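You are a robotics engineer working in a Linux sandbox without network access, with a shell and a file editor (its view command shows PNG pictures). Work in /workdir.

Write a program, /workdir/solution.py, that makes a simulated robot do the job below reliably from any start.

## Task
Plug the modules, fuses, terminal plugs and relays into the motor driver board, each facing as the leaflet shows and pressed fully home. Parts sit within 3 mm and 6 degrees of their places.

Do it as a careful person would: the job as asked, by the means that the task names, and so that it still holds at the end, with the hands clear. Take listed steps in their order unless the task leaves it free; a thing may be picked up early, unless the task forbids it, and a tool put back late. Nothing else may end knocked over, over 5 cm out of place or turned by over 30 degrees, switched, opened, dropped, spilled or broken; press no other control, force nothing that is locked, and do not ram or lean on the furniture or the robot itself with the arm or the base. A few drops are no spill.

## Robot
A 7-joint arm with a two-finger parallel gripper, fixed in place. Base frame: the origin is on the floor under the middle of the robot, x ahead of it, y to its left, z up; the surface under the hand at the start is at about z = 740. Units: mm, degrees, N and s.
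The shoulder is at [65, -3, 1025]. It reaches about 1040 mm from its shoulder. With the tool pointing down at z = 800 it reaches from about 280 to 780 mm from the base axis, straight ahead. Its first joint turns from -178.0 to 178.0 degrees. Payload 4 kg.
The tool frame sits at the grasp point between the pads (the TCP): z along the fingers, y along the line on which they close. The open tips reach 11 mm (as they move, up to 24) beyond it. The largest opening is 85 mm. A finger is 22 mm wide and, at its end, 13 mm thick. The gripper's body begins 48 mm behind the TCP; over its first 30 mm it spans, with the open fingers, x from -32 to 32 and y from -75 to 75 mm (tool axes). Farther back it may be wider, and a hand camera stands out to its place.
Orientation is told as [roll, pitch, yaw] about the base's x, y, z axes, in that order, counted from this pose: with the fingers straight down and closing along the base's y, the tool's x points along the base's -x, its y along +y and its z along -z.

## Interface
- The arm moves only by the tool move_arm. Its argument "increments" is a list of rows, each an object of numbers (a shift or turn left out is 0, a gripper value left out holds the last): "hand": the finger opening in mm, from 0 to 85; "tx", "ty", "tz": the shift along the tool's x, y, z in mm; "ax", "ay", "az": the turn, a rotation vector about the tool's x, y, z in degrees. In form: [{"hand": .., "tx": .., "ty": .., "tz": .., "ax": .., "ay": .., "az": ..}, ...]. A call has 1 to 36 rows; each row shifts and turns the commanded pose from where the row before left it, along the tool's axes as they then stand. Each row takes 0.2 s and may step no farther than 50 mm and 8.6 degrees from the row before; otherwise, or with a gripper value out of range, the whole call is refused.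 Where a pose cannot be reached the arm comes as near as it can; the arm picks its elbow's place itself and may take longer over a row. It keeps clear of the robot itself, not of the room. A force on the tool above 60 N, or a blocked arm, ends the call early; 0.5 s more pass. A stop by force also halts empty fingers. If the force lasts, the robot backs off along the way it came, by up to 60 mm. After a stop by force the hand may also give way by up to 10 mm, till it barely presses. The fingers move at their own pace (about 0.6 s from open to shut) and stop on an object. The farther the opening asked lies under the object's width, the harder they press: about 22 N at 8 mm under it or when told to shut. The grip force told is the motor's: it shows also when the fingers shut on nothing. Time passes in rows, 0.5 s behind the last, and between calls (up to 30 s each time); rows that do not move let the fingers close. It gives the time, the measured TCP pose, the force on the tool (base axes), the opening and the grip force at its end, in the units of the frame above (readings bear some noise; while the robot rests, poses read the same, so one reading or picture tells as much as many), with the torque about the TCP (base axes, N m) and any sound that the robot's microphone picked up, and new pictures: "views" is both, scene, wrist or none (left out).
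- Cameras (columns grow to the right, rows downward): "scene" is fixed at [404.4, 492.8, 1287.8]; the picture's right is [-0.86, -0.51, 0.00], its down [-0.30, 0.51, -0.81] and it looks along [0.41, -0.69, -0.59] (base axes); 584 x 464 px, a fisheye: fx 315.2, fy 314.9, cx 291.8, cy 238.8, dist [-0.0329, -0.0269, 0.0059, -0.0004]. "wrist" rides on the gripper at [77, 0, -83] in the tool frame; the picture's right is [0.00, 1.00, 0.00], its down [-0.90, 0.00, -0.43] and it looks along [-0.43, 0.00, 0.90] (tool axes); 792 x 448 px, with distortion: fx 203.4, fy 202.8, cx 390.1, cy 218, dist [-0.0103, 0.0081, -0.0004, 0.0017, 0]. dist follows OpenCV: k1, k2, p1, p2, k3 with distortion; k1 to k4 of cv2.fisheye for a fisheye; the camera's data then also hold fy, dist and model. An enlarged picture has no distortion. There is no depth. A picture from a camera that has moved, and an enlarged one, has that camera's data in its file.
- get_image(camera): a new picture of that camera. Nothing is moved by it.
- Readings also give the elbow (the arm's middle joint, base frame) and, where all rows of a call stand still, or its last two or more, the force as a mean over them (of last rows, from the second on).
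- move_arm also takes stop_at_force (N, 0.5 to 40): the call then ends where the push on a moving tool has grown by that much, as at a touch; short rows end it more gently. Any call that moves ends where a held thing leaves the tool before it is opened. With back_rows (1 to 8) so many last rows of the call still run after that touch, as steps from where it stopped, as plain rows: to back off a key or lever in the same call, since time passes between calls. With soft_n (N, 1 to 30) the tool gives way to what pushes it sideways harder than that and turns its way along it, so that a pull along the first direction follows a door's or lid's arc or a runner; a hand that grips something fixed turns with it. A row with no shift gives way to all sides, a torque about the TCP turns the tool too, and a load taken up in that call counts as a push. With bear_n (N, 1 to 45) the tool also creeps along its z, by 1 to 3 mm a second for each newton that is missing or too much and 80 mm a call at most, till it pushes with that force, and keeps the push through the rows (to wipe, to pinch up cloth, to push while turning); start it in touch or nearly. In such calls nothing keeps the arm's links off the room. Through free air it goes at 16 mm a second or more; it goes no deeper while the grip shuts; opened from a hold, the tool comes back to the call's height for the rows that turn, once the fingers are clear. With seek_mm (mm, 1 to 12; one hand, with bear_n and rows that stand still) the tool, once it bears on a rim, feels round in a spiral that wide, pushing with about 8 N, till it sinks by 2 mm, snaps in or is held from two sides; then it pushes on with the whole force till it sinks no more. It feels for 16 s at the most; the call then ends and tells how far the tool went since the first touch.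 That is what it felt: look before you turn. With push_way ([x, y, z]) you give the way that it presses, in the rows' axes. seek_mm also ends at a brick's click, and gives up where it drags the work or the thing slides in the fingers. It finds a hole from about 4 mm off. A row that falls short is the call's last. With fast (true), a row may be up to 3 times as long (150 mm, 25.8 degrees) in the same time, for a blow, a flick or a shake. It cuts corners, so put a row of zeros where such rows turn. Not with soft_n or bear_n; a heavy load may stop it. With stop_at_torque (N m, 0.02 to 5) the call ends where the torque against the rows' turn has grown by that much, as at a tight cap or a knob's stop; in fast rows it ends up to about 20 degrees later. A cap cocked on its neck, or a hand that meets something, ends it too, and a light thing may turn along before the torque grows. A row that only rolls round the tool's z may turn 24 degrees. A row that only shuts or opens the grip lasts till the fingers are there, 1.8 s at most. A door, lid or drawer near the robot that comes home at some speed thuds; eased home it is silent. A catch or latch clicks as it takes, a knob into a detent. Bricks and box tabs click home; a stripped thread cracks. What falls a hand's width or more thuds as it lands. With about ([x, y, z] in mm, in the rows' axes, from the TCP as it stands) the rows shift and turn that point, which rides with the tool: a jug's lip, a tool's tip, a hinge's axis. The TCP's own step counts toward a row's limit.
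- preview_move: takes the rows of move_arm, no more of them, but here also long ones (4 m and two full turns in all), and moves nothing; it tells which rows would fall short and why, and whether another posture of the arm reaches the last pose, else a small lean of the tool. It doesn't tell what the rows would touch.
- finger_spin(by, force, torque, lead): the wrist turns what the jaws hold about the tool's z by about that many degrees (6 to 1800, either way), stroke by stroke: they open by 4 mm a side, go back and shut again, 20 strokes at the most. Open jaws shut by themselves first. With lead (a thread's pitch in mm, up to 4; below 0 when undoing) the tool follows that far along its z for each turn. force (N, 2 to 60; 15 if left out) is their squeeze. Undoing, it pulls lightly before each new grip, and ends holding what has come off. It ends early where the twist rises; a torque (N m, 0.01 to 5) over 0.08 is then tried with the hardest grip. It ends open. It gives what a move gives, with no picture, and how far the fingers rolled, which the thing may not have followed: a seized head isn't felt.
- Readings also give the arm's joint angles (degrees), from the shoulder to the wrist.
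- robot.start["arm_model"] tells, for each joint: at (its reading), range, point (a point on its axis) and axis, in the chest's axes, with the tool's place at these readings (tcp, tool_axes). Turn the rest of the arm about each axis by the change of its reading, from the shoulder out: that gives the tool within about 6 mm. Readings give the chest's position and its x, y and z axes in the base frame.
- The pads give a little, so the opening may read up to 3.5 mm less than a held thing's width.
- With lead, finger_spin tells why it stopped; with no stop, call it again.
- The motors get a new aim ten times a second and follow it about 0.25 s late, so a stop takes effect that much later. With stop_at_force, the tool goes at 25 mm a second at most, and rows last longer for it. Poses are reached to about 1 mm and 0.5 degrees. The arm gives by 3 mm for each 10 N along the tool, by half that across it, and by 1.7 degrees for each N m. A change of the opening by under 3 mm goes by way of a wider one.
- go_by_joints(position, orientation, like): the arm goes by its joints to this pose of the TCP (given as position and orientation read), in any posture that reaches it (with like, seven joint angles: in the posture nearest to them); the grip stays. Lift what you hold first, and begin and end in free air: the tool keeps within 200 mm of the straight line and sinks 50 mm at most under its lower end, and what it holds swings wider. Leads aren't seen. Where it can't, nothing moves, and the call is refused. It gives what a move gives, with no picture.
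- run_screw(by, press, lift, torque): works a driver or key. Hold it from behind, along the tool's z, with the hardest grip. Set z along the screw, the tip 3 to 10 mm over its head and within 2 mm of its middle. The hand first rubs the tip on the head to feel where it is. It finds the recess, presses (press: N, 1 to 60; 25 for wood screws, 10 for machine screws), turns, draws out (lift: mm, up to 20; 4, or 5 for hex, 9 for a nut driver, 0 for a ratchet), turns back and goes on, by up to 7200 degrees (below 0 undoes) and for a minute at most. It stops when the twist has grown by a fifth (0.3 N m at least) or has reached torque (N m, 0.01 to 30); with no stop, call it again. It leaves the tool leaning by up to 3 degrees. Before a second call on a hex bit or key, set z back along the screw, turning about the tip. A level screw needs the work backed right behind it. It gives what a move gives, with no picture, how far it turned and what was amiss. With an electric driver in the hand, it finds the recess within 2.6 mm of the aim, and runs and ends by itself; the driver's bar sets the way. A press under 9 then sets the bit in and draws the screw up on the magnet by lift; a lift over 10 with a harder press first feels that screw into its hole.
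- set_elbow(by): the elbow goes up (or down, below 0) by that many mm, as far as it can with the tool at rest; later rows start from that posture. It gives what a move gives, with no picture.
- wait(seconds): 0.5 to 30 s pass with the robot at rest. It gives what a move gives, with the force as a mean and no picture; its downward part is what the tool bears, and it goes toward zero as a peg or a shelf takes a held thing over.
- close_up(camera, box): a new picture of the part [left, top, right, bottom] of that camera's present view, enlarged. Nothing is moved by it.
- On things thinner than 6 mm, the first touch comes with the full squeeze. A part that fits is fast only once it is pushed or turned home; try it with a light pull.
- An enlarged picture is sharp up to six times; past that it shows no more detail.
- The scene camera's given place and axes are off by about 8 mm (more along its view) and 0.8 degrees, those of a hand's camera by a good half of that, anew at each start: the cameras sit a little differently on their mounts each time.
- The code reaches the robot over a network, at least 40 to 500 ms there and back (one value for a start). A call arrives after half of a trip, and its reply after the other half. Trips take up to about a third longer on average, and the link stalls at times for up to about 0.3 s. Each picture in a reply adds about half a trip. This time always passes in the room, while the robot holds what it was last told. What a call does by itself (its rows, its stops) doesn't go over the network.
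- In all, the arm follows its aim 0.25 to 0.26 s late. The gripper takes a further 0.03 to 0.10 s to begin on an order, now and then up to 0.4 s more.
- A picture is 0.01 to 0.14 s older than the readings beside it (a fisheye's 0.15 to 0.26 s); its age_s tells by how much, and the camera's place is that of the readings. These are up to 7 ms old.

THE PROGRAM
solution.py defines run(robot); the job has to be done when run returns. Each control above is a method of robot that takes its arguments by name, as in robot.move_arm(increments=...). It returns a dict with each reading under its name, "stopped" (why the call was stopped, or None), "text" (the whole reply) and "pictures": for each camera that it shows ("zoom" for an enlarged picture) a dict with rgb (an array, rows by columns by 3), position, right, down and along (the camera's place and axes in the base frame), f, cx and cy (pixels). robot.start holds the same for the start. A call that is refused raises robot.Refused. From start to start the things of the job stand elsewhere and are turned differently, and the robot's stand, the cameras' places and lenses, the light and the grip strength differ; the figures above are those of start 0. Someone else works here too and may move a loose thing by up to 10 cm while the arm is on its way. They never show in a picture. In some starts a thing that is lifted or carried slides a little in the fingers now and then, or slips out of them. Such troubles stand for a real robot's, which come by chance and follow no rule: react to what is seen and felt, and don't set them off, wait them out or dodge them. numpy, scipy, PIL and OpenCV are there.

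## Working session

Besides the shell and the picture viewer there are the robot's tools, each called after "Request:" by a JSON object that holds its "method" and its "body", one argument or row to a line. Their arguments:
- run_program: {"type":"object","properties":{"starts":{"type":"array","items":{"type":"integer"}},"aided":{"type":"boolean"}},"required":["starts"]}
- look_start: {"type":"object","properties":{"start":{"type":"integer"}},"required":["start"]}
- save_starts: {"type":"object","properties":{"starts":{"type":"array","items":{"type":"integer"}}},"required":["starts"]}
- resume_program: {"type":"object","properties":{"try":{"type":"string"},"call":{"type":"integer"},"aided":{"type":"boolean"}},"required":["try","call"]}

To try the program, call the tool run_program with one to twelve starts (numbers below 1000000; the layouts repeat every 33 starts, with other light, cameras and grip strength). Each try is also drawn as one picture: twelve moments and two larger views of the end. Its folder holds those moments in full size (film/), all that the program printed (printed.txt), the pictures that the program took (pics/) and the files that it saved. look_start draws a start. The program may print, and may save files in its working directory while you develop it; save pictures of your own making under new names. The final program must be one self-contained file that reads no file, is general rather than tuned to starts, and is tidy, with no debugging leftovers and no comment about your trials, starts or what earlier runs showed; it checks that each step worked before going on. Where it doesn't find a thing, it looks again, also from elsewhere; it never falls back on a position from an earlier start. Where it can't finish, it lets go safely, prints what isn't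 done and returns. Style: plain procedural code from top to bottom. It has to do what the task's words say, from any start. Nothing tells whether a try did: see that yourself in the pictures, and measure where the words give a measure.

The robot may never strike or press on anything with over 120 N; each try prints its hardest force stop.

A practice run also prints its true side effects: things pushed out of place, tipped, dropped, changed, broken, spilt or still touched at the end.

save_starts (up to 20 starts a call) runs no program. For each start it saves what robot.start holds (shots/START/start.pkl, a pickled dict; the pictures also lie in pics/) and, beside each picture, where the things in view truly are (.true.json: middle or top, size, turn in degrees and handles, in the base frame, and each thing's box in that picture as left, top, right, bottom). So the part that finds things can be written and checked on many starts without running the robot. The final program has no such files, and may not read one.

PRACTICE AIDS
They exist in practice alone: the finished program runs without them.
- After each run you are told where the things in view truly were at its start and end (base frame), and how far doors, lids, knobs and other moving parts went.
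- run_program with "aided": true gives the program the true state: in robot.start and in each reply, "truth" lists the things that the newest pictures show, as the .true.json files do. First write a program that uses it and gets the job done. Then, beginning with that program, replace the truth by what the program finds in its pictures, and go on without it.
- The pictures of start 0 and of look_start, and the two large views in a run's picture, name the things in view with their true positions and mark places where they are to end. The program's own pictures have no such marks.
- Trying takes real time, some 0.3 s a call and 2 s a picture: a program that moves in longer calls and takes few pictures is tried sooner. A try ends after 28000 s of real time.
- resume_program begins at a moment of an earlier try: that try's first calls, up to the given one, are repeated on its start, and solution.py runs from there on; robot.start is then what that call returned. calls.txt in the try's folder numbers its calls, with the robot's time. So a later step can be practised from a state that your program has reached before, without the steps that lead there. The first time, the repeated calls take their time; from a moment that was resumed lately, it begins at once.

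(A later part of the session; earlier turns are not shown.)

```bash
cd /workdir; ls; ls src dev; wc -l src/*
```

```text
dev
m.png
m2.png
m3.png
pics
runs
shots
solution.py
src
start0
dev:
ba.py
base.py
cal3.pkl
cal3b.pkl
fit.py
fitboard.py
fitparts.py
fittray.py
geo2.py
geo3.py
geo4.py
kin.py
leaf.py
mont.py
mos.py
mos2.py

src:
10_models.py
20_geometry.py
30_vision.py
  216 src/10_models.py
  227 src/20_geometry.py
  413 src/30_vision.py
  856 total
```

```bash
cd /workdir; cat src/10_models.py
```

```text
"""Plug the modules, fuses, terminal plugs and relays into the motor driver board.

The hand camera surveys the table and is calibrated on the board's print. Each part is then
located by fitting a box model to close views, gripped (and set down and gripped anew if it
lies awkwardly), measured in the fingers, felt into its socket, pressed home and inspected.
Units are mm, degrees and N. A pose is a 4 x 4 matrix in the robot's base frame.
"""
import itertools
from functools import lru_cache
from types import SimpleNamespace

import cv2
import numpy as np
from scipy.optimize import least_squares
from scipy.spatial import ConvexHull
from scipy.spatial.transform import Rotation

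job = SimpleNamespace()  # the robot, its last readings and what is known of the table

# ---------------------------------------------------------------------------------------------
# What the things look like
# ---------------------------------------------------------------------------------------------

# Colours relative to the table top, in log units: mean (brightness, red - green, blue - green),
# spread of these three, and how the last two follow the brightness.
COLOURS = {
    "table": (-0.10, 0.00, 0.00, 0.25, 0.03, 0.04, 0.00, 0.00),
    "tray": (-0.80, -0.10, 0.26, 0.20, 0.04, 0.05, 0.00, 0.00),
    "socket": (-0.95, -0.08, 0.20, 0.35, 0.05, 0.08, 0.00, 0.00),
    "board": (-0.90, -0.75, -0.15, 0.30, 0.25, 0.12, 0.50, 0.20),
    "plate": (0.00, -0.07, 0.18, 0.35, 0.04, 0.06, 0.00, 0.00),
    "black": (-1.25, -0.04, 0.16, 0.25, 0.05, 0.08, 0.00, 0.00),
    "white": (0.25, -0.05, 0.14, 0.25, 0.04, 0.05, 0.00, 0.00),
    "orange": (-0.45, 0.50, -0.75, 0.35, 0.10, 0.20, 0.00, 0.00),
    "brown": (-0.40, 0.35, -0.55, 0.30, 0.08, 0.15, 0.00, 0.00),
    "red": (-0.75, 1.45, 0.10, 0.30, 0.25, 0.12, 0.00, 0.00),
    "grey": (-0.25, -0.07, 0.20, 0.25, 0.04, 0.05, 0.00, 0.00),
    "purple": (-0.85, 0.70, 1.20, 0.35, 0.18, 0.22, 0.00, 0.00),
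    "green": (-0.60, -0.85, -0.50, 0.40, 0.14, 0.14, 0.00, 0.00),
    "gold": (-0.60, 0.20, -0.55, 0.40, 0.15, 0.35, 0.00, 0.00),
    "steel": (-0.15, -0.04, 0.10, 0.45, 0.05, 0.08, 0.00, 0.00),
}
COLOUR = {name: index for index, name in enumerate(COLOURS)}
ANY_COLOUR = len(COLOURS)


def box(x, y, length, width, low, high):
    """The lowest and the highest corner of a box that is centred on (x, y)."""
    return [[x - length / 2, y - width / 2, low], [x + length / 2, y + width / 2, high]]


def model(pieces):
    """A model from (box, colour, edge radius) pieces; a radius of None marks unreliable edges."""
    boxes = np.array([piece[0] for piece in pieces], float)
    return SimpleNamespace(
        boxes=boxes,
        colours=np.array([COLOUR[piece[1]] for piece in pieces]),
        radii=np.array([np.nan if piece[2] is None else piece[2] for piece in pieces]),
        middle=(boxes[:, 0].min(0) + boxes[:, 1].max(0)) / 2)


def part_kind(colour, socket, grips, others, pieces, symmetric=False):
    """A kind of part. Its origin is where it meets the socket's top, its axes are the board's.

    The fingers may close on the `grips` boxes; with the `others` they make up its solid shape.
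    """
    kind = model(pieces)
    kind.colour, kind.socket, kind.symmetric = colour, socket, symmetric
    kind.grips = np.array(grips, float)
    kind.solid = np.array(grips + others, float)
    kind.pin_length = -kind.solid[:, 0, 2].min()
    kind.height = kind.solid[:, 1, 2].max()
    return kind


def headers(count, spacing, height):
    """The solid pin rows and the visible pieces of a module's two pin headers."""
    rows = [box(0, y, count * 2.54 - 1.9, 0.64, -6, 0) for y in (-spacing, spacing)]
    pieces = [(box(0, y, count * 2.54, 2.5, 0, height), "black", 0) for y in (-spacing, spacing)]
    pieces += [(box((i - (count - 1) / 2) * 2.54, y, 0.64, 0.64, -6, 0), "gold", None)
               for y in (-spacing, spacing) for i in range(count)]
    return rows, pieces


def processor():
    rows, pieces = headers(15, 7.62, 2.4)
    pieces += [(box(0, 0, 45, 18, 2.4, 3.8), "white", 0),
               (box(19, 0, 8.9, 7.7, 3.8, 7.75), "grey", 0.4),
               (box(-17.5, 0, 5.6, 7.2, 3.8, 6.4), "black", 0.3),
               (box(-8, 0, 3.3, 5.7, 3.8, 5.9), "red", 0.3),
               (box(3, 0, 7.5, 2.5, 3.8, 4.8), "black", None),
               (box(3, 0, 2.5, 7.5, 3.8, 4.8), "black", None),
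               (box(3, 0, 5, 5, 3.8, 4.8), "black", None)]
    return part_kind("white", "processor", [box(0, 0, 45, 18, 0, 4)],
                     rows + [box(19, 0, 7, 7.7, 4, 7.8), box(-13, 0, 14, 7, 4, 6.3)], pieces)


def display():
    rows, pieces = headers(6, 7.62, 3)
    body = box(0, 0, 49.9, 18.9, 3, 11.5)
    pieces.append((body, "black", 0))
    for x in (-18.6, -6.87, 4.87, 16.6):
        pieces += [(box(x, y, 5, 1.3, 11.5, 11.55), "white", 0) for y in (-6.6, 0, 6.6)]
        pieces += [(box(x + dx, y, 1.3, 5, 11.5, 11.55), "white", 0)
                   for dx in (-3.3, 3.3) for y in (-3.3, 3.3)]
        pieces.append((box(x + 5.55, -6.7, 1.6, 1.6, 11.5, 11.55), "white", None))
    return part_kind("black", "display", [body], rows + [box(0, 0, 15.2, 17.7, 0, 3)], pieces)


def driver():
    rows, pieces = headers(8, 6.35, 2.4)
    heat_sink = box(2.5, 0, 11.5, 9.5, 4, 16.3)
    pieces += [(box(0, 0, 20.3, 15.35, 2.4, 4), "purple", 0), (heat_sink, "purple", 0),
               (box(-7, 0, 3.3, 3.3, 4, 5.4), "white", None)]
    return part_kind("purple", "driver", [heat_sink, box(0, 0, 20.3, 15.35, 0, 4)], rows, pieces)


def fuse(colour):
    pieces = [(box(0, 0, 18.35, 3.85, 0, 10.2), colour, 0.4),
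              (box(0, 0, 18.95, 5.1, 10.2, 12.3), colour, 0.4)]
    pieces += [(box(x, 0, 5.1, 0.8, -6.4, 0), "steel", 0) for x in (-4.65, 4.65)]
    return part_kind(colour, "fuse", [box(0, 0, 18.7, 4, 0, 12.3)],
                     [box(0, 0, 18.7, 5.1, 10.2, 12.3), box(0, 0, 14.4, 0.8, -6.5, 0)],
                     pieces, symmetric=True)


def plug(ways, socket):
    body = box(0, -2.05, ways * 5.06, 13.9, 0, 11.95)
    shank = box(0, 0, ways * 5.08 - 0.85, 6.55, -8, 0)
    pieces = [(body, "green", 0.7), (shank, "green", 0.2)]
    for x in (np.arange(ways) - (ways - 1) / 2) * 5.08:
        pieces += [(box(x, -9, 3.2, 0.2, 3, 8), "black", 0),
                   (box(x, -0.8, 2.5, 2.5, 11.95, 12.2), "steel", None)]
    return part_kind("green", socket, [body], [shank], pieces)


def relay():
    pieces = [(box(0, 0, 21.35, 27.75, 3.55, 34.9), "orange", 0.9),
              (box(0, 0, 21.25, 27.7, 0, 3.55), "black", 0),
              (box(0, 9, 18.1, 6.8, 34.9, 34.92), "white", 0)]
    pieces += [(box(x, y, 3.9, 0.8, -7, 0), "steel", 0)
               for x, y in ((-5.6, -8), (0, -8), (5.6, -8), (-2.8, 8), (2.8, 8))]
    return part_kind("orange", "relay", [box(0, 0, 21.5, 27.8, 0, 35)],
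                     [box(0, -8, 15, 0.8, -7, 0), box(0, 8, 9.5, 0.8, -7, 0)], pieces)


KINDS = {
    "processor module": processor(), "display module": display(), "stepper driver": driver(),
    "grey fuse": fuse("grey"), "brown fuse": fuse("brown"), "red fuse": fuse("red"),
    "wide plug": plug(4, "wide"), "narrow plug": plug(2, "narrow"), "relay": relay(),
}
LOOK_ALIKES = {"wide plug": "narrow plug", "narrow plug": "wide plug",
               "relay": "brown fuse", "brown fuse": "relay"}

# The board's frame: origin in the middle of its top face, x along its print, y towards the relays.
# The places are in the order of the leaflet's steps.
PLACES = [
    ("PROCESSOR", "processor module", 55, -4), ("DISPLAY", "display module", 55, 56),
    ("DRIVER 1", "stepper driver", -105, -4), ("DRIVER 2", "stepper driver", -55, -4),
    ("DRIVER 3", "stepper driver", -5, -4),
    ("FUSE 2 A", "grey fuse", 115, 56), ("FUSE 5 A", "brown fuse", 115, -4),
    ("FUSE 10 A", "red fuse", 115, -58),
    ("MOTOR 1", "wide plug", -105, -58), ("MOTOR 2", "wide plug", -55, -58),
    ("MOTOR 3", "wide plug", -5, -58), ("12 V IN", "narrow plug", 55, -58),
    ("RELAY 1", "relay", -105, 56), ("RELAY 2", "relay", -55, 56), ("RELAY 3", "relay", -5, 56),
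]
# Length, width and height of each socket, then length and width of the outline printed round it.
SOCKETS = {
    "processor": (42.55, 20.5, 8.5, 46.14, 24.14), "display": (20, 20.5, 8.5, 23.7, 24.13),
    "driver": (24.5, 18, 8.5, 28.16, 21.8), "fuse": (22, 8, 11, 25.56, 11.73),
    "wide": (24.5, 11.5, 11, 28.12, 15.3), "narrow": (14.5, 11.5, 11, 18.1, 15.3),
    "relay": (24, 30, 12, 27.67, 33.9),
}
# The empty holders on the two trays beside the board.
HOLDERS = [
    ("relay", -315, 55), ("driver", -270, 55), ("processor", -210, 55), ("driver", -315, 0),
    ("fuse", -270, 0), ("relay", -225, 0), ("fuse", -315, -55), ("wide", -270, -55),
    ("narrow", -225, -55), ("display", 235, 55), ("relay", 310, 55), ("driver", 220, 0),
    ("wide", 310, 0), ("wide", 220, -55), ("fuse", 285, -55),
]
BOARD_HEIGHT = 13.6
TABLE_GUESS = 740.0


def fixture():
    """The board on its base plate with the trays beside it, lowest pieces first."""
    low, deck = -BOARD_HEIGHT, 4 - BOARD_HEIGHT
    pieces = [(box(-270, 0, 190, 170, low, deck), "tray", None),
              (box(265, 0, 160, 170, low, deck), "tray", None),
              (box(0, 0, 310, 192, low, deck), "plate", None),
              (box(0, 0, 280, 180, -1.6, 0), "board", None)]
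    pieces += [(box(x, y, *SOCKETS[socket][:2], deck, deck + 10.2), "socket", None)
               for socket, x, y in HOLDERS]
    pieces += [(box(x, 22, 7, 7, 0, 6.5), "steel", None) for x in (-130, -80, -30)]
    for _, name, x, y in PLACES:
        length, width, height = SOCKETS[KINDS[name].socket][:3]
        colour = "green" if KINDS[name].colour == "green" else "socket"
        pieces.append((box(x, y, length, width, 0, height), colour, None))
    return model(pieces)


FIXTURE = fixture()

# The leaflet's frame: origin in the middle of its foot edge, y to its back.
LEAFLET_WIDTH, LEAFLET_LENGTH, LEAFLET_LEAN, LEAFLET_DEPTH = 420, 297, 27, 193

# The hand, in tool axes; the fingers come on top of these boxes.
FINGER_WIDTH, FINGER_THICKNESS, FINGER_LENGTH = 22, 13, 38
HAND = np.array([
    box(0, 0, 16, 150, -92, -30), box(0, 0, 64, 150, -78, -48), box(0, 0, 80, 80, -340, -78),
    box(-41, 0, 28, 38, -120, -82), box(63, 0, 50, 34, -120, -80), box(93, 0, 10, 34, -112, -90),
    box(60, 0, 44, 90, -160, -130)], float)

# The arm: upper arm, forearm and wrist-to-TCP lengths, and joint limits less a margin.
UPPER_ARM, FOREARM, WRIST = 420.8, 314.4, 309.5
JOINT_LIMITS = np.array([170, 120, 170, 141, 168, 113, 166])
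```

```bash
cd /workdir; cat src/20_geometry.py
```

```text
# ---------------------------------------------------------------------------------------------
# Poses, rays, collisions and reach
# ---------------------------------------------------------------------------------------------

UP = np.array([0.0, 0.0, 1.0])
TOOL_DOWN = np.diag([-1.0, 1.0, -1.0])


def turn(axis, degrees):
    """The rotation matrix (or stack of them) about the x, y or z axis."""
    vector = np.radians(np.asarray(degrees, float))[..., None] * np.eye(3)["xyz".index(axis)]
    return Rotation.from_rotvec(vector).as_matrix()


def make_pose(axes=np.eye(3), position=(0, 0, 0)):
    axes, position = np.asarray(axes, float), np.asarray(position, float)
    pose = np.zeros(np.broadcast_shapes(axes.shape[:-2], position.shape[:-1]) + (4, 4))
    pose[..., :3, :3], pose[..., :3, 3], pose[..., 3, 3] = axes, position, 1
    return pose


def inverse(pose):
    axes = np.swapaxes(pose[..., :3, :3], -1, -2)
    return make_pose(axes, -(axes @ pose[..., :3, 3:])[..., 0])


def shifted(pose, offset):
    return make_pose(pose[..., :3, :3], pose[..., :3, 3] + offset)


def place(pose, points):
    """Points given in a pose's frame, in the base frame."""
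    return points @ pose[:3, :3].T + pose[:3, 3]


def twisted(pose, pivot, twist):
    """A pose turned about its own point `pivot` by twist[:3] (radians), then shifted by twist[3:]."""
    axes = Rotation.from_rotvec(twist[..., :3]).as_matrix() @ pose[..., :3, :3]
    return make_pose(axes, pose[..., :3, 3] + (pose[..., :3, :3] - axes) @ pivot + twist[..., 3:])


def difference(pose, other, pivot=np.zeros(3)):
    """The twist that takes `pose` to `other`."""
    rotation = Rotation.from_matrix(other[:3, :3] @ pose[:3, :3].T).as_rotvec()
    return np.r_[rotation, place(other, pivot) - place(pose, pivot)]


def apart(pose, other, pivot=np.zeros(3)):
    """The distance and the angle between two poses."""
    twist = difference(pose, other, pivot)
    return np.linalg.norm(twist[3:]), np.degrees(np.linalg.norm(twist[:3]))


def unit(vectors):
    return vectors / np.maximum(np.linalg.norm(vectors, axis=-1, keepdims=True), 1e-9)


def corners(boxes):
    picks = np.array(list(itertools.product((0, 1), repeat=3)))
    return boxes[..., picks, np.arange(3)]


def cast(boxes, origin, rays):
    """Where rays first meet the boxes: distance in ray lengths, box (-1 for none), face axis."""
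    steps = (1 / np.where(abs(rays) < 1e-9, 1e-9, rays)).astype(np.float32)
    origin = np.broadcast_to(origin, rays.shape).astype(np.float32)
    boxes = boxes.astype(np.float32)
    entries, leave = [], np.inf
    for axis in range(3):
        low = (boxes[:, 0, axis] - origin[:, axis, None]) * steps[:, axis, None]
        high = (boxes[:, 1, axis] - origin[:, axis, None]) * steps[:, axis, None]
        entries.append(np.minimum(low, high))
        leave = np.minimum(leave, np.maximum(low, high))
    enter = np.maximum(np.maximum(entries[0], entries[1]), entries[2])
    enter[(enter > leave) | (leave < 0)] = np.inf
    rows, first = np.arange(len(rays)), enter.argmin(1)
    distance = enter[rows, first]
    face = np.argmax([entry[rows, first] for entry in entries], axis=0)
    return distance, np.where(np.isfinite(distance), first, -1), face


def hidden(bodies, eye, points):
    """Which points lie behind one of the (pose, boxes) bodies, seen from `eye`."""
    behind = np.zeros(len(points), bool)
    for pose, boxes in bodies:
        back = inverse(pose)
        origin = place(back, eye)
        rays = place(back, points) - origin
        behind |= (1 - cast(boxes, origin, rays)[0]) * np.linalg.norm(rays, axis=1) > 0.8
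    return behind


def oriented(poses, boxes):
    """Centres, axes and half sizes of boxes (B, or P x B) at P poses, as flat arrays."""
    poses = poses.reshape(-1, 4, 4)
    boxes = np.broadcast_to(boxes, (len(poses),) + boxes.shape[-3:])
    centres = np.einsum("pij,pbj->pbi", poses[:, :3, :3], boxes.mean(2)) + poses[:, None, :3, 3]
    halves = (boxes[:, :, 1] - boxes[:, :, 0]) / 2
    axes = np.repeat(poses[:, :3, :3], boxes.shape[1], axis=0)
    return centres.reshape(-1, 3), axes, halves.reshape(-1, 3)


def clearance(poses, boxes, bodies, enough=6.0):
    """For each pose, the least gap (up to `enough`) between its boxes and the (pose, boxes) bodies."""
    centres, axes, halves = oriented(poses, boxes)
    extents = np.einsum("nij,nj->ni", abs(axes), halves) + enough
    low, high = (centres - extents).T.copy(), (centres + extents).T.copy()
    lowest, highest = low.min(1), high.max(1)
    gaps = np.full(len(centres), float(enough))
    following, last = [1, 2, 0], [2, 0, 1]
    for body in bodies:
        for centre, frame, half in zip(*oriented(*body)):
            start, end = centre - abs(frame) @ half, centre + abs(frame) @ half
            if (start > highest).any() or (end < lowest).any():
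                continue
            near = np.flatnonzero(((low < end[:, None]) & (high > start[:, None])).all(0))
            if not len(near):
                continue
            own = halves[near]
            cos = np.swapaxes(axes[near], 1, 2) @ frame
            size = abs(cos)
            offset = np.einsum("nji,nj->ni", axes[near], centre - centres[near])
            own_faces = abs(offset) - own - size @ half
            its_faces = (abs(np.einsum("nij,ni->nj", cos, offset)) - half
                         - np.einsum("nij,ni->nj", size, own))
            crossings = (abs(offset[:, last, None] * cos[:, following]
                             - offset[:, following, None] * cos[:, last])
                         - own[:, following, None] * size[:, last]
                         - own[:, last, None] * size[:, following]
                         - half[following] * size[:, :, last] - half[last] * size[:, :, following])
            sines = np.sqrt(np.maximum(1 - cos ** 2, 1e-9))
            crossings = np.where(sines > 0.1, crossings / sines, -np.inf)
            gap = np.max([own_faces.max(1), its_faces.max(1), crossings.max((1, 2))], axis=0)
            gaps[near] = np.minimum(gaps[near], gap)
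    return gaps.reshape(-1, boxes.shape[-3]).min(1)


def tip_reach(opening):
    """How far the fingertips stand beyond the TCP; they swing out as the fingers shut."""
    return 24 - 57.15 + np.sqrt(57.15 ** 2 - (np.asarray(opening) / 2 - 5) ** 2)


def finger_boxes(inner, outer):
    """The room that the two fingers take between two openings (arrays give one pair for each)."""
    inner, outer = np.broadcast_arrays(np.asarray(inner, float), np.asarray(outer, float))
    side = np.full(inner.shape, FINGER_WIDTH / 2)
    back, tip = tip_reach(outer) - FINGER_LENGTH, tip_reach(inner)
    near, far = inner / 2, outer / 2 + FINGER_THICKNESS
    boxes = np.array([[[-side, near, back], [side, far, tip]],
                      [[-side, -far, back], [side, -near, tip]]])
    return np.moveaxis(boxes, (0, 1, 2), (-3, -2, -1))


def hand_boxes(opening):
    """The hand behind its fingers."""
    knuckles = box(0, 0, 38, opening + 64, -48, tip_reach(opening) - 34)
    return np.r_[[knuckles], HAND]


def joint_angles(poses, roll):
    """Joint angles for TCP poses with the upper arm rolled by `roll`, and which are within limits."""
    axes = poses[:, :3, :3]
    roll = np.broadcast_to(np.asarray(roll, float), len(poses))
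    wrist = poses[:, :3, 3] - WRIST * axes[:, :, 2] - job.shoulder
    cosine = ((wrist ** 2).sum(1) - UPPER_ARM ** 2 - FOREARM ** 2) / (2 * UPPER_ARM * FOREARM)
    elbow = np.degrees(np.arccos(np.clip(cosine, -1, 1)))
    forearm = turn("z", -roll) @ turn("y", elbow)
    arm = UPPER_ARM * UP + FOREARM * forearm[:, :, 2]
    spare = wrist[:, 0] ** 2 + wrist[:, 1] ** 2 - arm[:, 1] ** 2
    radius = np.sqrt(np.maximum(spare, 1))
    pan = np.degrees(np.arctan2(wrist[:, 1], wrist[:, 0]) - np.arctan2(arm[:, 1], radius))
    lift = np.degrees(np.arctan2(radius, wrist[:, 2]) - np.arctan2(arm[:, 0], arm[:, 2]))
    rest = np.swapaxes(turn("z", pan) @ turn("y", lift) @ forearm, 1, 2) @ axes @ turn("z", 180)
    angles = np.c_[pan, lift, roll, elbow,
                   -np.degrees(np.arctan2(rest[:, 1, 2], rest[:, 0, 2])),
                   np.degrees(np.arccos(np.clip(rest[:, 2, 2], -1, 1))),
                   -np.degrees(np.arctan2(rest[:, 2, 1], -rest[:, 2, 0]))]
    fine = (abs(angles) < JOINT_LIMITS).all(1) & (elbow > 18) & (spare > 130 ** 2)
    return angles, fine & (angles[:, 5] > 12)


def posture(poses):
    """The easiest joint angles for each TCP pose, and their strain (infinite if out of reach)."""
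    best, strain = np.zeros((len(poses), 7)), np.full(len(poses), np.inf)
    for roll in (0, 30, -30, 55, -55):
        todo = np.flatnonzero(strain > abs(roll) / 30)
        if not len(todo):
            break
        angles, fine = joint_angles(poses[todo], roll)
        room = np.c_[JOINT_LIMITS - abs(angles), angles[:, 3] - 18, angles[:, 5] - 12].min(1)
        cost = np.where(fine, abs(roll) / 30 + np.clip(1 - room / 12, 0, 1), np.inf)
        better = cost < strain[todo]
        best[todo[better]], strain[todo[better]] = angles[better], cost[better]
    return best, strain


def table_body():
    return make_pose(), np.array([box(600, 0, 1600, 2400, job.table - 100, job.table)])


def leaflet_bodies():
    """The leaning sheet and the stand behind it."""
    sheet = box(0, 6, LEAFLET_WIDTH + 8, 20, 0, LEAFLET_LENGTH + 4)
    stand = box(0, LEAFLET_DEPTH / 2, LEAFLET_WIDTH + 8, LEAFLET_DEPTH + 4, 0, 5)
    return [(job.leaflet @ make_pose(turn("x", -LEAFLET_LEAN)), np.array([sheet])),
            (job.leaflet, np.array([stand]))]


def part_body(part):
    """The room that a part takes; generous while its pose isn't known."""
    if part.pose is not None:
        return part.pose, KINDS[part.name].solid
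    size = 64 if part.name in ("relay", "display module", "processor module") else 38
    top = job.table + (56 if part.name == "relay" else 36)
    return make_pose(), np.array([box(*part.point[:2], size, size, job.table, top)])


def surroundings(but=None):
    """All that the hand must keep clear of, as (pose, boxes) bodies."""
    bodies = [table_body()]
    if job.board is not None:
        bodies.append((job.board, FIXTURE.boxes))
    if job.leaflet is not None:
        bodies += leaflet_bodies()
    return bodies + [part_body(part) for part in job.loose + job.fitted if part is not but]
```

```bash
cd /workdir; cat src/30_vision.py
```

```text
# ---------------------------------------------------------------------------------------------
# Pictures, and fitting models to them
# ---------------------------------------------------------------------------------------------

PALETTE = np.array(list(COLOURS.values()), np.float32)


def mounted(camera, error):
    """A camera pose corrected by the error of its mount (rotation vector, shift)."""
    return camera @ make_pose(Rotation.from_rotvec(error[:3]).as_matrix(), error[3:])


def camera_pose(picture):
    axes = np.array([picture["right"], picture["down"], picture["along"]]).T
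    return make_pose(Rotation.from_matrix(axes).as_matrix(), picture["position"])


def make_view(picture):
    told = camera_pose(picture)
    return SimpleNamespace(
        rgb=cv2.GaussianBlur(np.asarray(picture["rgb"], np.float32), (0, 0), 0.6),
        told=told, camera=mounted(told, job.mount_error), focal=float(picture["f"]),
        centre=np.array([picture["cx"], picture["cy"]], float),
        tool=job.tool, opening=job.reading["opening"], backdrop=None)


def look(point, span):
    """An enlarged picture of the hand camera round a point, `span` mm high."""
    lens = job.lens
    x, y, depth = place(inverse(job.tool @ job.mount), np.asarray(point, float))
    zoom = np.clip(lens.size[1] * depth / (lens.focal * span), 1, 6)
    half = lens.size / (2 * zoom)
    middle = np.clip(lens.centre + lens.focal * np.array([x, y]) / depth, half, lens.size - half)
    frame = [int(round(value)) for value in np.r_[middle - half, middle + half]]
    reply = job.robot.close_up(camera="wrist", box=frame)
    return make_view(reply["pictures"]["zoom"])


def project(view, points, camera=None):
    camera = view.camera if camera is None else camera
    local = (points - camera[:3, 3]) @ camera[:3, :3]
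    return local[..., :2] / np.maximum(local[..., 2:], 1) * view.focal + view.centre


def pixel_rays(view, pixels):
    """Rays through pixels, each as long as one unit of depth."""
    local = np.c_[(pixels - view.centre) / view.focal, np.ones(len(pixels))]
    return local @ view.camera[:3, :3].T


def on_level(view, pixels, height):
    rays, eye = pixel_rays(view, pixels), view.camera[:3, 3]
    return eye + rays * (height - eye[2]) / np.minimum(rays[:, 2:], -1e-3)


def pixels_per_mm(view, point):
    return view.focal / max(place(inverse(view.camera), point)[2], 20)


def inside(view, pixels, margin=0):
    size = np.array(view.rgb.shape[1::-1])
    return ((pixels >= margin) & (pixels <= size - 1 - margin)).all(-1)


def lookup(image, pixels):
    """The image's values at the nearest pixels."""
    columns = np.clip(pixels[..., 0] + 0.5, 0, image.shape[1] - 1).astype(int)
    rows = np.clip(pixels[..., 1] + 0.5, 0, image.shape[0] - 1).astype(int)
    return image[rows, columns]


def tones(rgb):
    """Brightness, red - green and blue - green, in log units relative to the table top."""
    logs = np.log((rgb + 8) / (job.table_colour + 8)).astype(np.float32)
    return logs.mean(-1), logs[..., 0] - logs[..., 1], logs[..., 2] - logs[..., 1]


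def likeness(tone, colour):
    """The log likelihood of tones under a colour (or an array of colours), floored at zero."""
    model_ = np.moveaxis(PALETTE[np.minimum(colour, ANY_COLOUR - 1)], -1, 0)
    bright = tone[0] - model_[0]
    distance = ((bright / model_[3]) ** 2
                + ((tone[1] - model_[1] - model_[6] * bright) / model_[4]) ** 2
                + ((tone[2] - model_[2] - model_[7] * bright) / model_[5]) ** 2)
    density = 4 / (model_[3] * model_[4] * model_[5]) * (1 + distance / 6) ** -4.5
    return np.log1p(density)


def paint_backdrop(view, but=None):
    """Note for each pixel the colour expected there without the part `but`."""
    view.backdrop = np.full(view.rgb.shape[:2], COLOUR["table"], np.uint8)
    shapes = []
    if job.leaflet is not None:
        shapes.append((np.vstack([place(pose, corners(boxes[0]))
                                  for pose, boxes in leaflet_bodies()]), ANY_COLOUR))
    if job.board is not None:
        shapes += zip(place(job.board, corners(FIXTURE.boxes)), FIXTURE.colours)
    others = [part for part in job.loose + job.fitted if part is not but and part.pose is not None]
    for part in others:
        shapes += [(points, ANY_COLOUR) for points in place(part.pose, corners(part_body(part)[1]))]
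    fingers = finger_boxes(view.opening, view.opening)
    links = fingers + [[-4, -4, -22], [4, 4, -32]]
    shapes += [(points, ANY_COLOUR) for points in place(view.tool, corners(np.r_[fingers, links]))]
    for points, colour in shapes:
        if place(inverse(view.camera), points)[:, 2].max() > 20:
            outline = cv2.convexHull(np.clip(project(view, points), -3e4, 3e4).astype(np.int32))
            cv2.fillConvexPoly(view.backdrop, outline, int(colour))
    view.blockers = [part_body(part) for part in others] + [(view.tool, fingers)]
    if job.board is not None:
        view.blockers.append((job.board, FIXTURE.boxes))


def evidence(view, colours, slack, shrink=1):
    """For each colour a map of how much better it explains the pixels than the backdrop does.

    The backdrop may be off by `slack` pixels; the maps are smaller by the factor `shrink`.
    """
    size = (view.rgb.shape[1] // shrink, view.rgb.shape[0] // shrink)
    rgb = view.rgb[:size[1] * shrink, :size[0] * shrink]
    tone = tones(cv2.resize(rgb, size, interpolation=cv2.INTER_AREA))
    backdrop = view.backdrop[shrink // 2::shrink, shrink // 2::shrink][:size[1], :size[0]]
    kernel = np.ones((2 * int(round(slack / shrink)) + 1,) * 2, np.uint8)
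    expected = np.zeros(backdrop.shape, np.float32)
    for colour in np.unique(backdrop[backdrop != ANY_COLOUR]):
        where = cv2.dilate((backdrop == colour).astype(np.uint8), kernel) > 0
        expected[where] = np.maximum(expected[where], likeness([t[where] for t in tone], colour))
    return {colour: np.clip(likeness(tone, colour) - expected, -3, 3) * (backdrop != ANY_COLOUR)
            for colour in colours}


@lru_cache(maxsize=None)
def silhouettes(name):
    """What a kind of part shows to each of many directions: sample points, colours and area."""
    kind, count, samples = KINDS[name], 500, 200
    heights = 1 - (2 * np.arange(count) + 1) / count
    angles = np.arange(count) * np.pi * (3 - np.sqrt(5))
    directions = np.c_[np.c_[np.cos(angles), np.sin(angles)] * np.sqrt(1 - heights ** 2)[:, None],
                       heights]
    lattice = (np.arange(700)[:, None] * np.array([0.7548777, 0.5698403]) + 0.5) % 1
    hull = corners(kind.boxes).reshape(-1, 3)
    points, colours, areas = [], [], []
    for direction in directions:
        across = unit(np.eye(3)[0] - direction[0] * direction)
        plane = np.array([across, np.cross(direction, across)])
        low, span = (hull @ plane.T).min(0), np.ptp(hull @ plane.T, axis=0)
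        origins = (low + lattice * span) @ plane + 100 * direction
        distance, piece, _ = cast(kind.boxes, origins, np.tile(-direction, (len(origins), 1)))
        hits = np.flatnonzero(piece >= 0)
        areas.append(span.prod() * len(hits) / len(origins))
        hits = np.resize(hits, samples)
        points.append(origins[hits] - distance[hits, None] * direction)
        colours.append(kind.colours[piece[hits]])
    return directions, np.array(points, np.float32), np.array(colours), np.array(areas)


def rough_scorer(name, views, point):
    """A function that scores many poses of a part by the colours that they would cover."""
    kind = KINDS[name]
    directions, points, colours, areas = silhouettes(name)
    shades, layers = np.unique(colours, return_inverse=True)
    layers = layers.reshape(colours.shape)
    hull = corners(kind.solid).reshape(-1, 3)
    prepared = []
    for view in views:
        scale = pixels_per_mm(view, point)
        shrink = max(1, int(scale / 2.2))
        maps = evidence(view, shades, 0.8 * scale, shrink)
        stack = np.array([np.pad(cv2.GaussianBlur(maps[shade], (0, 0), 0.45 * scale / shrink), 1)
                          for shade in shades])
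        lens = np.diag([view.focal / shrink, view.focal / shrink, 1])
        lens[:2, 2] = (view.centre + 0.5) / shrink + 1
        prepared.append((view.camera[:3, 3], lens @ inverse(view.camera)[:3], stack))

    def score(poses):
        middles = poses[:, :3, :3] @ kind.middle + poses[:, :3, 3]
        total = np.zeros(len(poses))
        for eye, projection, stack in prepared:
            side = (np.einsum("pji,pj->pi", poses[:, :3, :3], eye - middles) @ directions.T).argmax(1)
            matrix = (projection @ poses).astype(np.float32)
            image = matrix[:, :, :3] @ np.swapaxes(points[side], 1, 2) + matrix[:, :, 3:]
            columns = np.clip(image[:, 0] / image[:, 2], 0, stack.shape[2] - 1).astype(int)
            rows = np.clip(image[:, 1] / image[:, 2], 0, stack.shape[1] - 1).astype(int)
            total += stack[layers[side], rows, columns].mean(1) * areas[side]
        sunk = job.table - 1.5 - (poses[:, 2, :3] @ hull.T).min(1) - poses[:, 2, 3]
        return total / len(views) - 25 * np.maximum(sunk, 0)

    return score


def climb(score, poses, pivot, stages, freedom=np.eye(6)):
    """Improve poses by random steps; a stage is (poses kept, rounds, turn, shift).

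    The columns of `freedom` are the twists that the steps are made of.
    """
    values = score(poses)
    for keep, rounds, angle, shift in stages:
        order = np.argsort(-values)[:keep]
        poses, values = poses[order], values[order]
        rows, tries = np.arange(len(poses)), 8
        for _ in range(rounds):
            steps = job.random.normal(size=(len(poses) * tries, 6))
            steps *= np.repeat([np.radians(angle), shift], 3)
            steps *= job.random.uniform(0.2, 1, (len(steps), 1))
            trials = twisted(np.repeat(poses, tries, axis=0), pivot, steps @ freedom.T)
            scores = score(trials)
            best = rows * tries + scores.reshape(-1, tries).argmax(1)
            better = scores[best] > values
            poses[better], values[better] = trials[best[better]], scores[best[better]]
    order = np.argsort(-values)
    return poses[order], values[order]


def edge_points(boxes, spacing):
    """Points along the longer edges of boxes, with each one's box and the axis of its edge."""
    points, owners, axes = [], [], []
    for owner, (low, high) in enumerate(boxes):
        for axis in np.flatnonzero(high - low > 1.5):
            length = high[axis] - low[axis] - 1
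            count = max(1, int(length / spacing))
            ends = corners(boxes[owner])
            for end in np.unique(ends[ends[:, axis] == low[axis]].round(1), axis=0, return_index=True)[1]:
                start = ends[ends[:, axis] == low[axis]][end]
                points += [start + np.eye(3)[axis] * (0.5 + length * (i + 0.5) / count)
                           for i in range(count)]
                owners += [owner] * count
                axes += [axis] * count
    return np.array(points), np.array(owners), np.eye(3)[axes]


@lru_cache(maxsize=None)
def part_edges(name):
    kind = KINDS[name]
    sharp = np.flatnonzero(np.isfinite(kind.radii))
    points, owners, along = edge_points(kind.boxes[sharp], 1.4 if name == "relay" else 1.0)
    return points, sharp[owners], along


def image_normals(view, points, along):
    """The pixels of edge points, and the normals of the edges in the picture."""
    pixels = project(view, points)
    tangents = unit(project(view, points + 0.1 * along) - pixels)
    return pixels, np.c_[tangents[:, 1], -tangents[:, 0]]


def profiles(image, pixels, normals, reach):
    """The image's values on short lines across edges."""
    steps = np.arange(-reach, reach + 1)[None, :, None]
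    total = 0
    for aside in (-1.5, 0, 1.5):
        starts = pixels + aside * np.c_[-normals[:, 1], normals[:, 0]]
        grid = (starts[:, None] + steps * normals[:, None]).astype(np.float32)
        total = total + cv2.remap(image, grid[..., 0], grid[..., 1], cv2.INTER_LINEAR,
                                  borderMode=cv2.BORDER_REPLICATE)
    return total / 3


def best_peaks(signal, merit):
    """For each row, the peak of `signal` with most merit: its offset from the middle, and that merit."""
    peaks = (signal[:, 1:-1] >= signal[:, :-2]) & (signal[:, 1:-1] >= signal[:, 2:])
    merit = peaks * merit[:, 1:-1]
    rows, index = np.arange(len(signal)), merit.argmax(1) + 1
    before, at, after = signal[rows, index - 1], signal[rows, index], signal[rows, index + 1]
    fraction = np.clip(0.5 * (before - after) / np.minimum(before - 2 * at + after, -1e-6), -1, 1)
    return index + fraction - (signal.shape[1] - 1) / 2, merit.max(1)


def find_edges(name, pose, view, reach):
    """Match a part's visible edges in a view: their points, normals, pixel offsets and weights."""
    kind = KINDS[name]
    local, owners, along = part_edges(name)
    eye = view.camera[:3, 3]
    origin = place(inverse(pose), eye)
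    rays = local - origin
    ranges = np.linalg.norm(rays, axis=1)
    crosswise = np.cross(unit(rays), along)
    seen = (1 - np.minimum(cast(kind.boxes, origin, rays)[0], 1)) * ranges < 0.15
    seen &= np.linalg.norm(crosswise, axis=1) > 0.25
    seen &= inside(view, project(view, place(pose, local)), reach + 5)
    seen[seen] = ~hidden(view.blockers, eye, place(pose, local[seen]))
    points, owners, crosswise = place(pose, local[seen]), owners[seen], unit(crosswise[seen])
    pixels, normals = image_normals(view, points, along[seen] @ pose[:3, :3].T)
    pieces, faces, colours = [], [], []
    for side in (-1, 1):
        rays = pixel_rays(view, pixels + 1.2 * side * normals) @ pose[:3, :3]
        _, piece, face = cast(kind.boxes, origin, rays)
        behind = lookup(view.backdrop, pixels + 4 * side * normals)
        pieces.append(piece)
        faces.append(face)
        colours.append(np.where(piece >= 0, kind.colours[piece], behind))
    outline = (pieces[0] < 0) != (pieces[1] < 0)
    crease = (faces[0] != faces[1]) & (kind.radii[owners] < 0.3) & (pieces[0] >= 0)
    keep = outline | crease | (colours[0] != colours[1])
    if not keep.any():
        return points[keep], normals[keep], np.zeros(0), np.zeros(0)
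    lines = profiles(view.rgb, pixels[keep], normals[keep], reach + 3)
    slope = np.linalg.norm(lines[:, 4:-2] - lines[:, 2:-4], axis=2)
    contrast = np.linalg.norm(np.log((lines[:, 4:-2] + 15) / (lines[:, 2:-4] + 15)), axis=2)
    tone = tones(lines)
    first, second = (np.where(colour[keep, None] == ANY_COLOUR, 2.5,
                              likeness(tone, colour[keep, None])) for colour in colours)
    first_better = np.clip(first - second, -2, 2)
    step = (first_better[:, :-6] + first_better[:, 1:-5]
            - first_better[:, 5:-1] - first_better[:, 6:])
    nearness = np.exp(-0.5 * (np.arange(-reach, reach + 1) / (0.7 * reach)) ** 2)
    offsets, merit = best_peaks(slope, np.minimum(contrast, 0.4) * nearness / (1 + np.exp(-step / 2)))
    rounded = (kind.radii[owners] * (abs(crosswise).sum(1) - 1) * view.focal / ranges[seen]
               * ((pieces[0] == owners).astype(int) - (pieces[1] == owners)))
    weights = np.clip((merit - 0.02) / 0.1, 0, 1)
    return points[keep], normals[keep], offsets + rounded[keep], weights


def fit_edges(name, pose, views, reaches=(10, 7, 5, 3, 3), prior=None):
    """Refine a pose on the edges in the views; also gives the share of the edges that agree.

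    A prior is a pose and the stiffness (6 x 6) with which the fit is drawn towards it.
    """
    middle = KINDS[name].middle
    anchor, stiffness = prior or (pose, np.diag([10.0] * 3 + [0.05] * 3))
    agreement = 0.0
    for reach in reaches:
        rows, offsets, weights = [], [], []
        for view in views:
            points, normals, offset, weight = find_edges(name, pose, view, reach)
            local = place(inverse(view.camera), points)
            gradient = np.c_[normals, -(normals * local[:, :2]).sum(1) / local[:, 2]]
            gradient = (gradient * view.focal / local[:, 2:]) @ view.camera[:3, :3].T
            rows.append(np.c_[np.cross(points - place(pose, middle), gradient), gradient])
            offsets.append(offset)
            weights.append(weight)
        rows, offsets, weights = np.vstack(rows), np.concatenate(offsets), np.concatenate(weights)
        if len(rows) < 10:
            return pose, 0.0
        pull, twist = difference(pose, anchor, middle), np.zeros(6)
        for tolerance in np.geomspace(reach / 2, max(0.7, reach / 5), 5):
            trust = 0.2 * weights / (1 + ((offsets - rows @ twist) / tolerance) ** 2)
            twist = np.linalg.solve(rows.T @ (rows * trust[:, None]) + stiffness,
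                                    rows.T @ (trust * offsets) + stiffness @ pull)
        pose = twisted(pose, middle, twist)
        agreement = np.mean((abs(offsets - rows @ twist) < 1.2) & (weights > 0.1))
    return pose, agreement


def fine_scores(name, poses, views):
    """For each pose, the colour evidence summed over the area that it shows, and that area."""
    kind = KINDS[name]
    scores, areas = np.zeros(len(poses)), np.zeros(len(poses))
    for view in views:
        scale = pixels_per_mm(view, place(poses[0], kind.middle))
        maps = evidence(view, np.unique(kind.colours), 0.6 * scale)
        eye, stride = view.camera[:3, 3], max(1, int(scale * 0.45))
        for index, pose in enumerate(poses):
            outline = project(view, place(pose, corners(kind.boxes).reshape(-1, 3)))
            low, high = (np.clip(bound, 0, np.array(view.rgb.shape[1::-1]) - 1).astype(int)
                         for bound in (outline.min(0), outline.max(0)))
            low -= low % stride
            pixels = np.mgrid[low[0]:high[0] + 1:stride, low[1]:high[1] + 1:stride].reshape(2, -1).T
            rays = pixel_rays(view, pixels)
            depth, piece, _ = cast(kind.boxes, place(inverse(pose), eye), rays @ pose[:3, :3])
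            shown = piece >= 0
            shown[shown] = ~hidden(view.blockers, eye, eye + rays[shown] * depth[shown, None])
            cell = (stride / scale) ** 2 / len(views)
            for colour, values in maps.items():
                mine = pixels[shown & (kind.colours[piece] == colour)]
                scores[index] += values[mine[:, 1], mine[:, 0]].sum() * cell
            areas[index] += shown.sum() * cell
    return scores, areas


def distinct(name, poses, count):
    """The first `count` poses that differ from one another."""
    kind, chosen = KINDS[name], []
    half_turn = make_pose(turn("z", 180))
    for pose in poses:
        twins = chosen + [other @ half_turn for other in chosen if kind.symmetric]
        gaps = [apart(pose, other, kind.middle) for other in twins]
        if all(distance > 4 or angle > 20 for distance, angle in gaps):
            chosen.append(pose)
        if len(chosen) == count:
            break
    return chosen


def best_fit(name, poses, views, prior=None):
    """Refine candidate poses and give the best, with how sure it is."""
    fits = [fit_edges(name, pose, views, prior=prior) for pose in poses]
    scores, areas = fine_scores(name, [fit[0] for fit in fits], views)
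    merits = scores + 0.5 * areas.max() * np.array([fit[1] for fit in fits])
    order = np.argsort(-merits)
    best = order[0]
    pose, agreement = fits[best]
    rivals = [merits[index] for index in order[1:] if len(distinct(name, [pose, fits[index][0]], 2)) > 1]
    return SimpleNamespace(
        name=name, pose=pose, agreement=agreement, merit=merits[best],
        match=scores[best] / max(areas[best], 1), lead=merits[best] - max(rivals, default=-1e3))


def search_pose(name, views, point, spread):
    """The best pose of a part that lies in any way within about `spread` mm of a point."""
    middle = KINDS[name].middle
    score = rough_scorer(name, views, point)
    quarter_turns = Rotation.create_group("O").as_matrix()
    level = turn("z", job.random.uniform(0, 360, 2400)) @ np.tile(quarter_turns, (100, 1, 1))
    axes = np.r_[level, Rotation.from_quat(job.random.normal(size=(2400, 4))).as_matrix()]
    points = point + job.random.normal(size=(len(axes), 3)) * spread * np.array([1, 1, 0.6])
    poses, _ = climb(score, make_pose(axes, points - axes @ middle), middle,
                     [(300, 2, 14, 4), (120, 4, 10, 2), (40, 8, 6, 1.2)])
    seeds = np.array(distinct(name, poses, 2))
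    flips = make_pose(quarter_turns, middle - quarter_turns @ middle)
    poses, _ = climb(score, np.r_[poses[:10], (seeds[:, None] @ flips).reshape(-1, 4, 4)], middle,
                     [(58, 6, 6, 2), (30, 10, 4, 0.9), (20, 10, 2, 0.4)])
    return best_fit(name, distinct(name, poses, 5), views)
```

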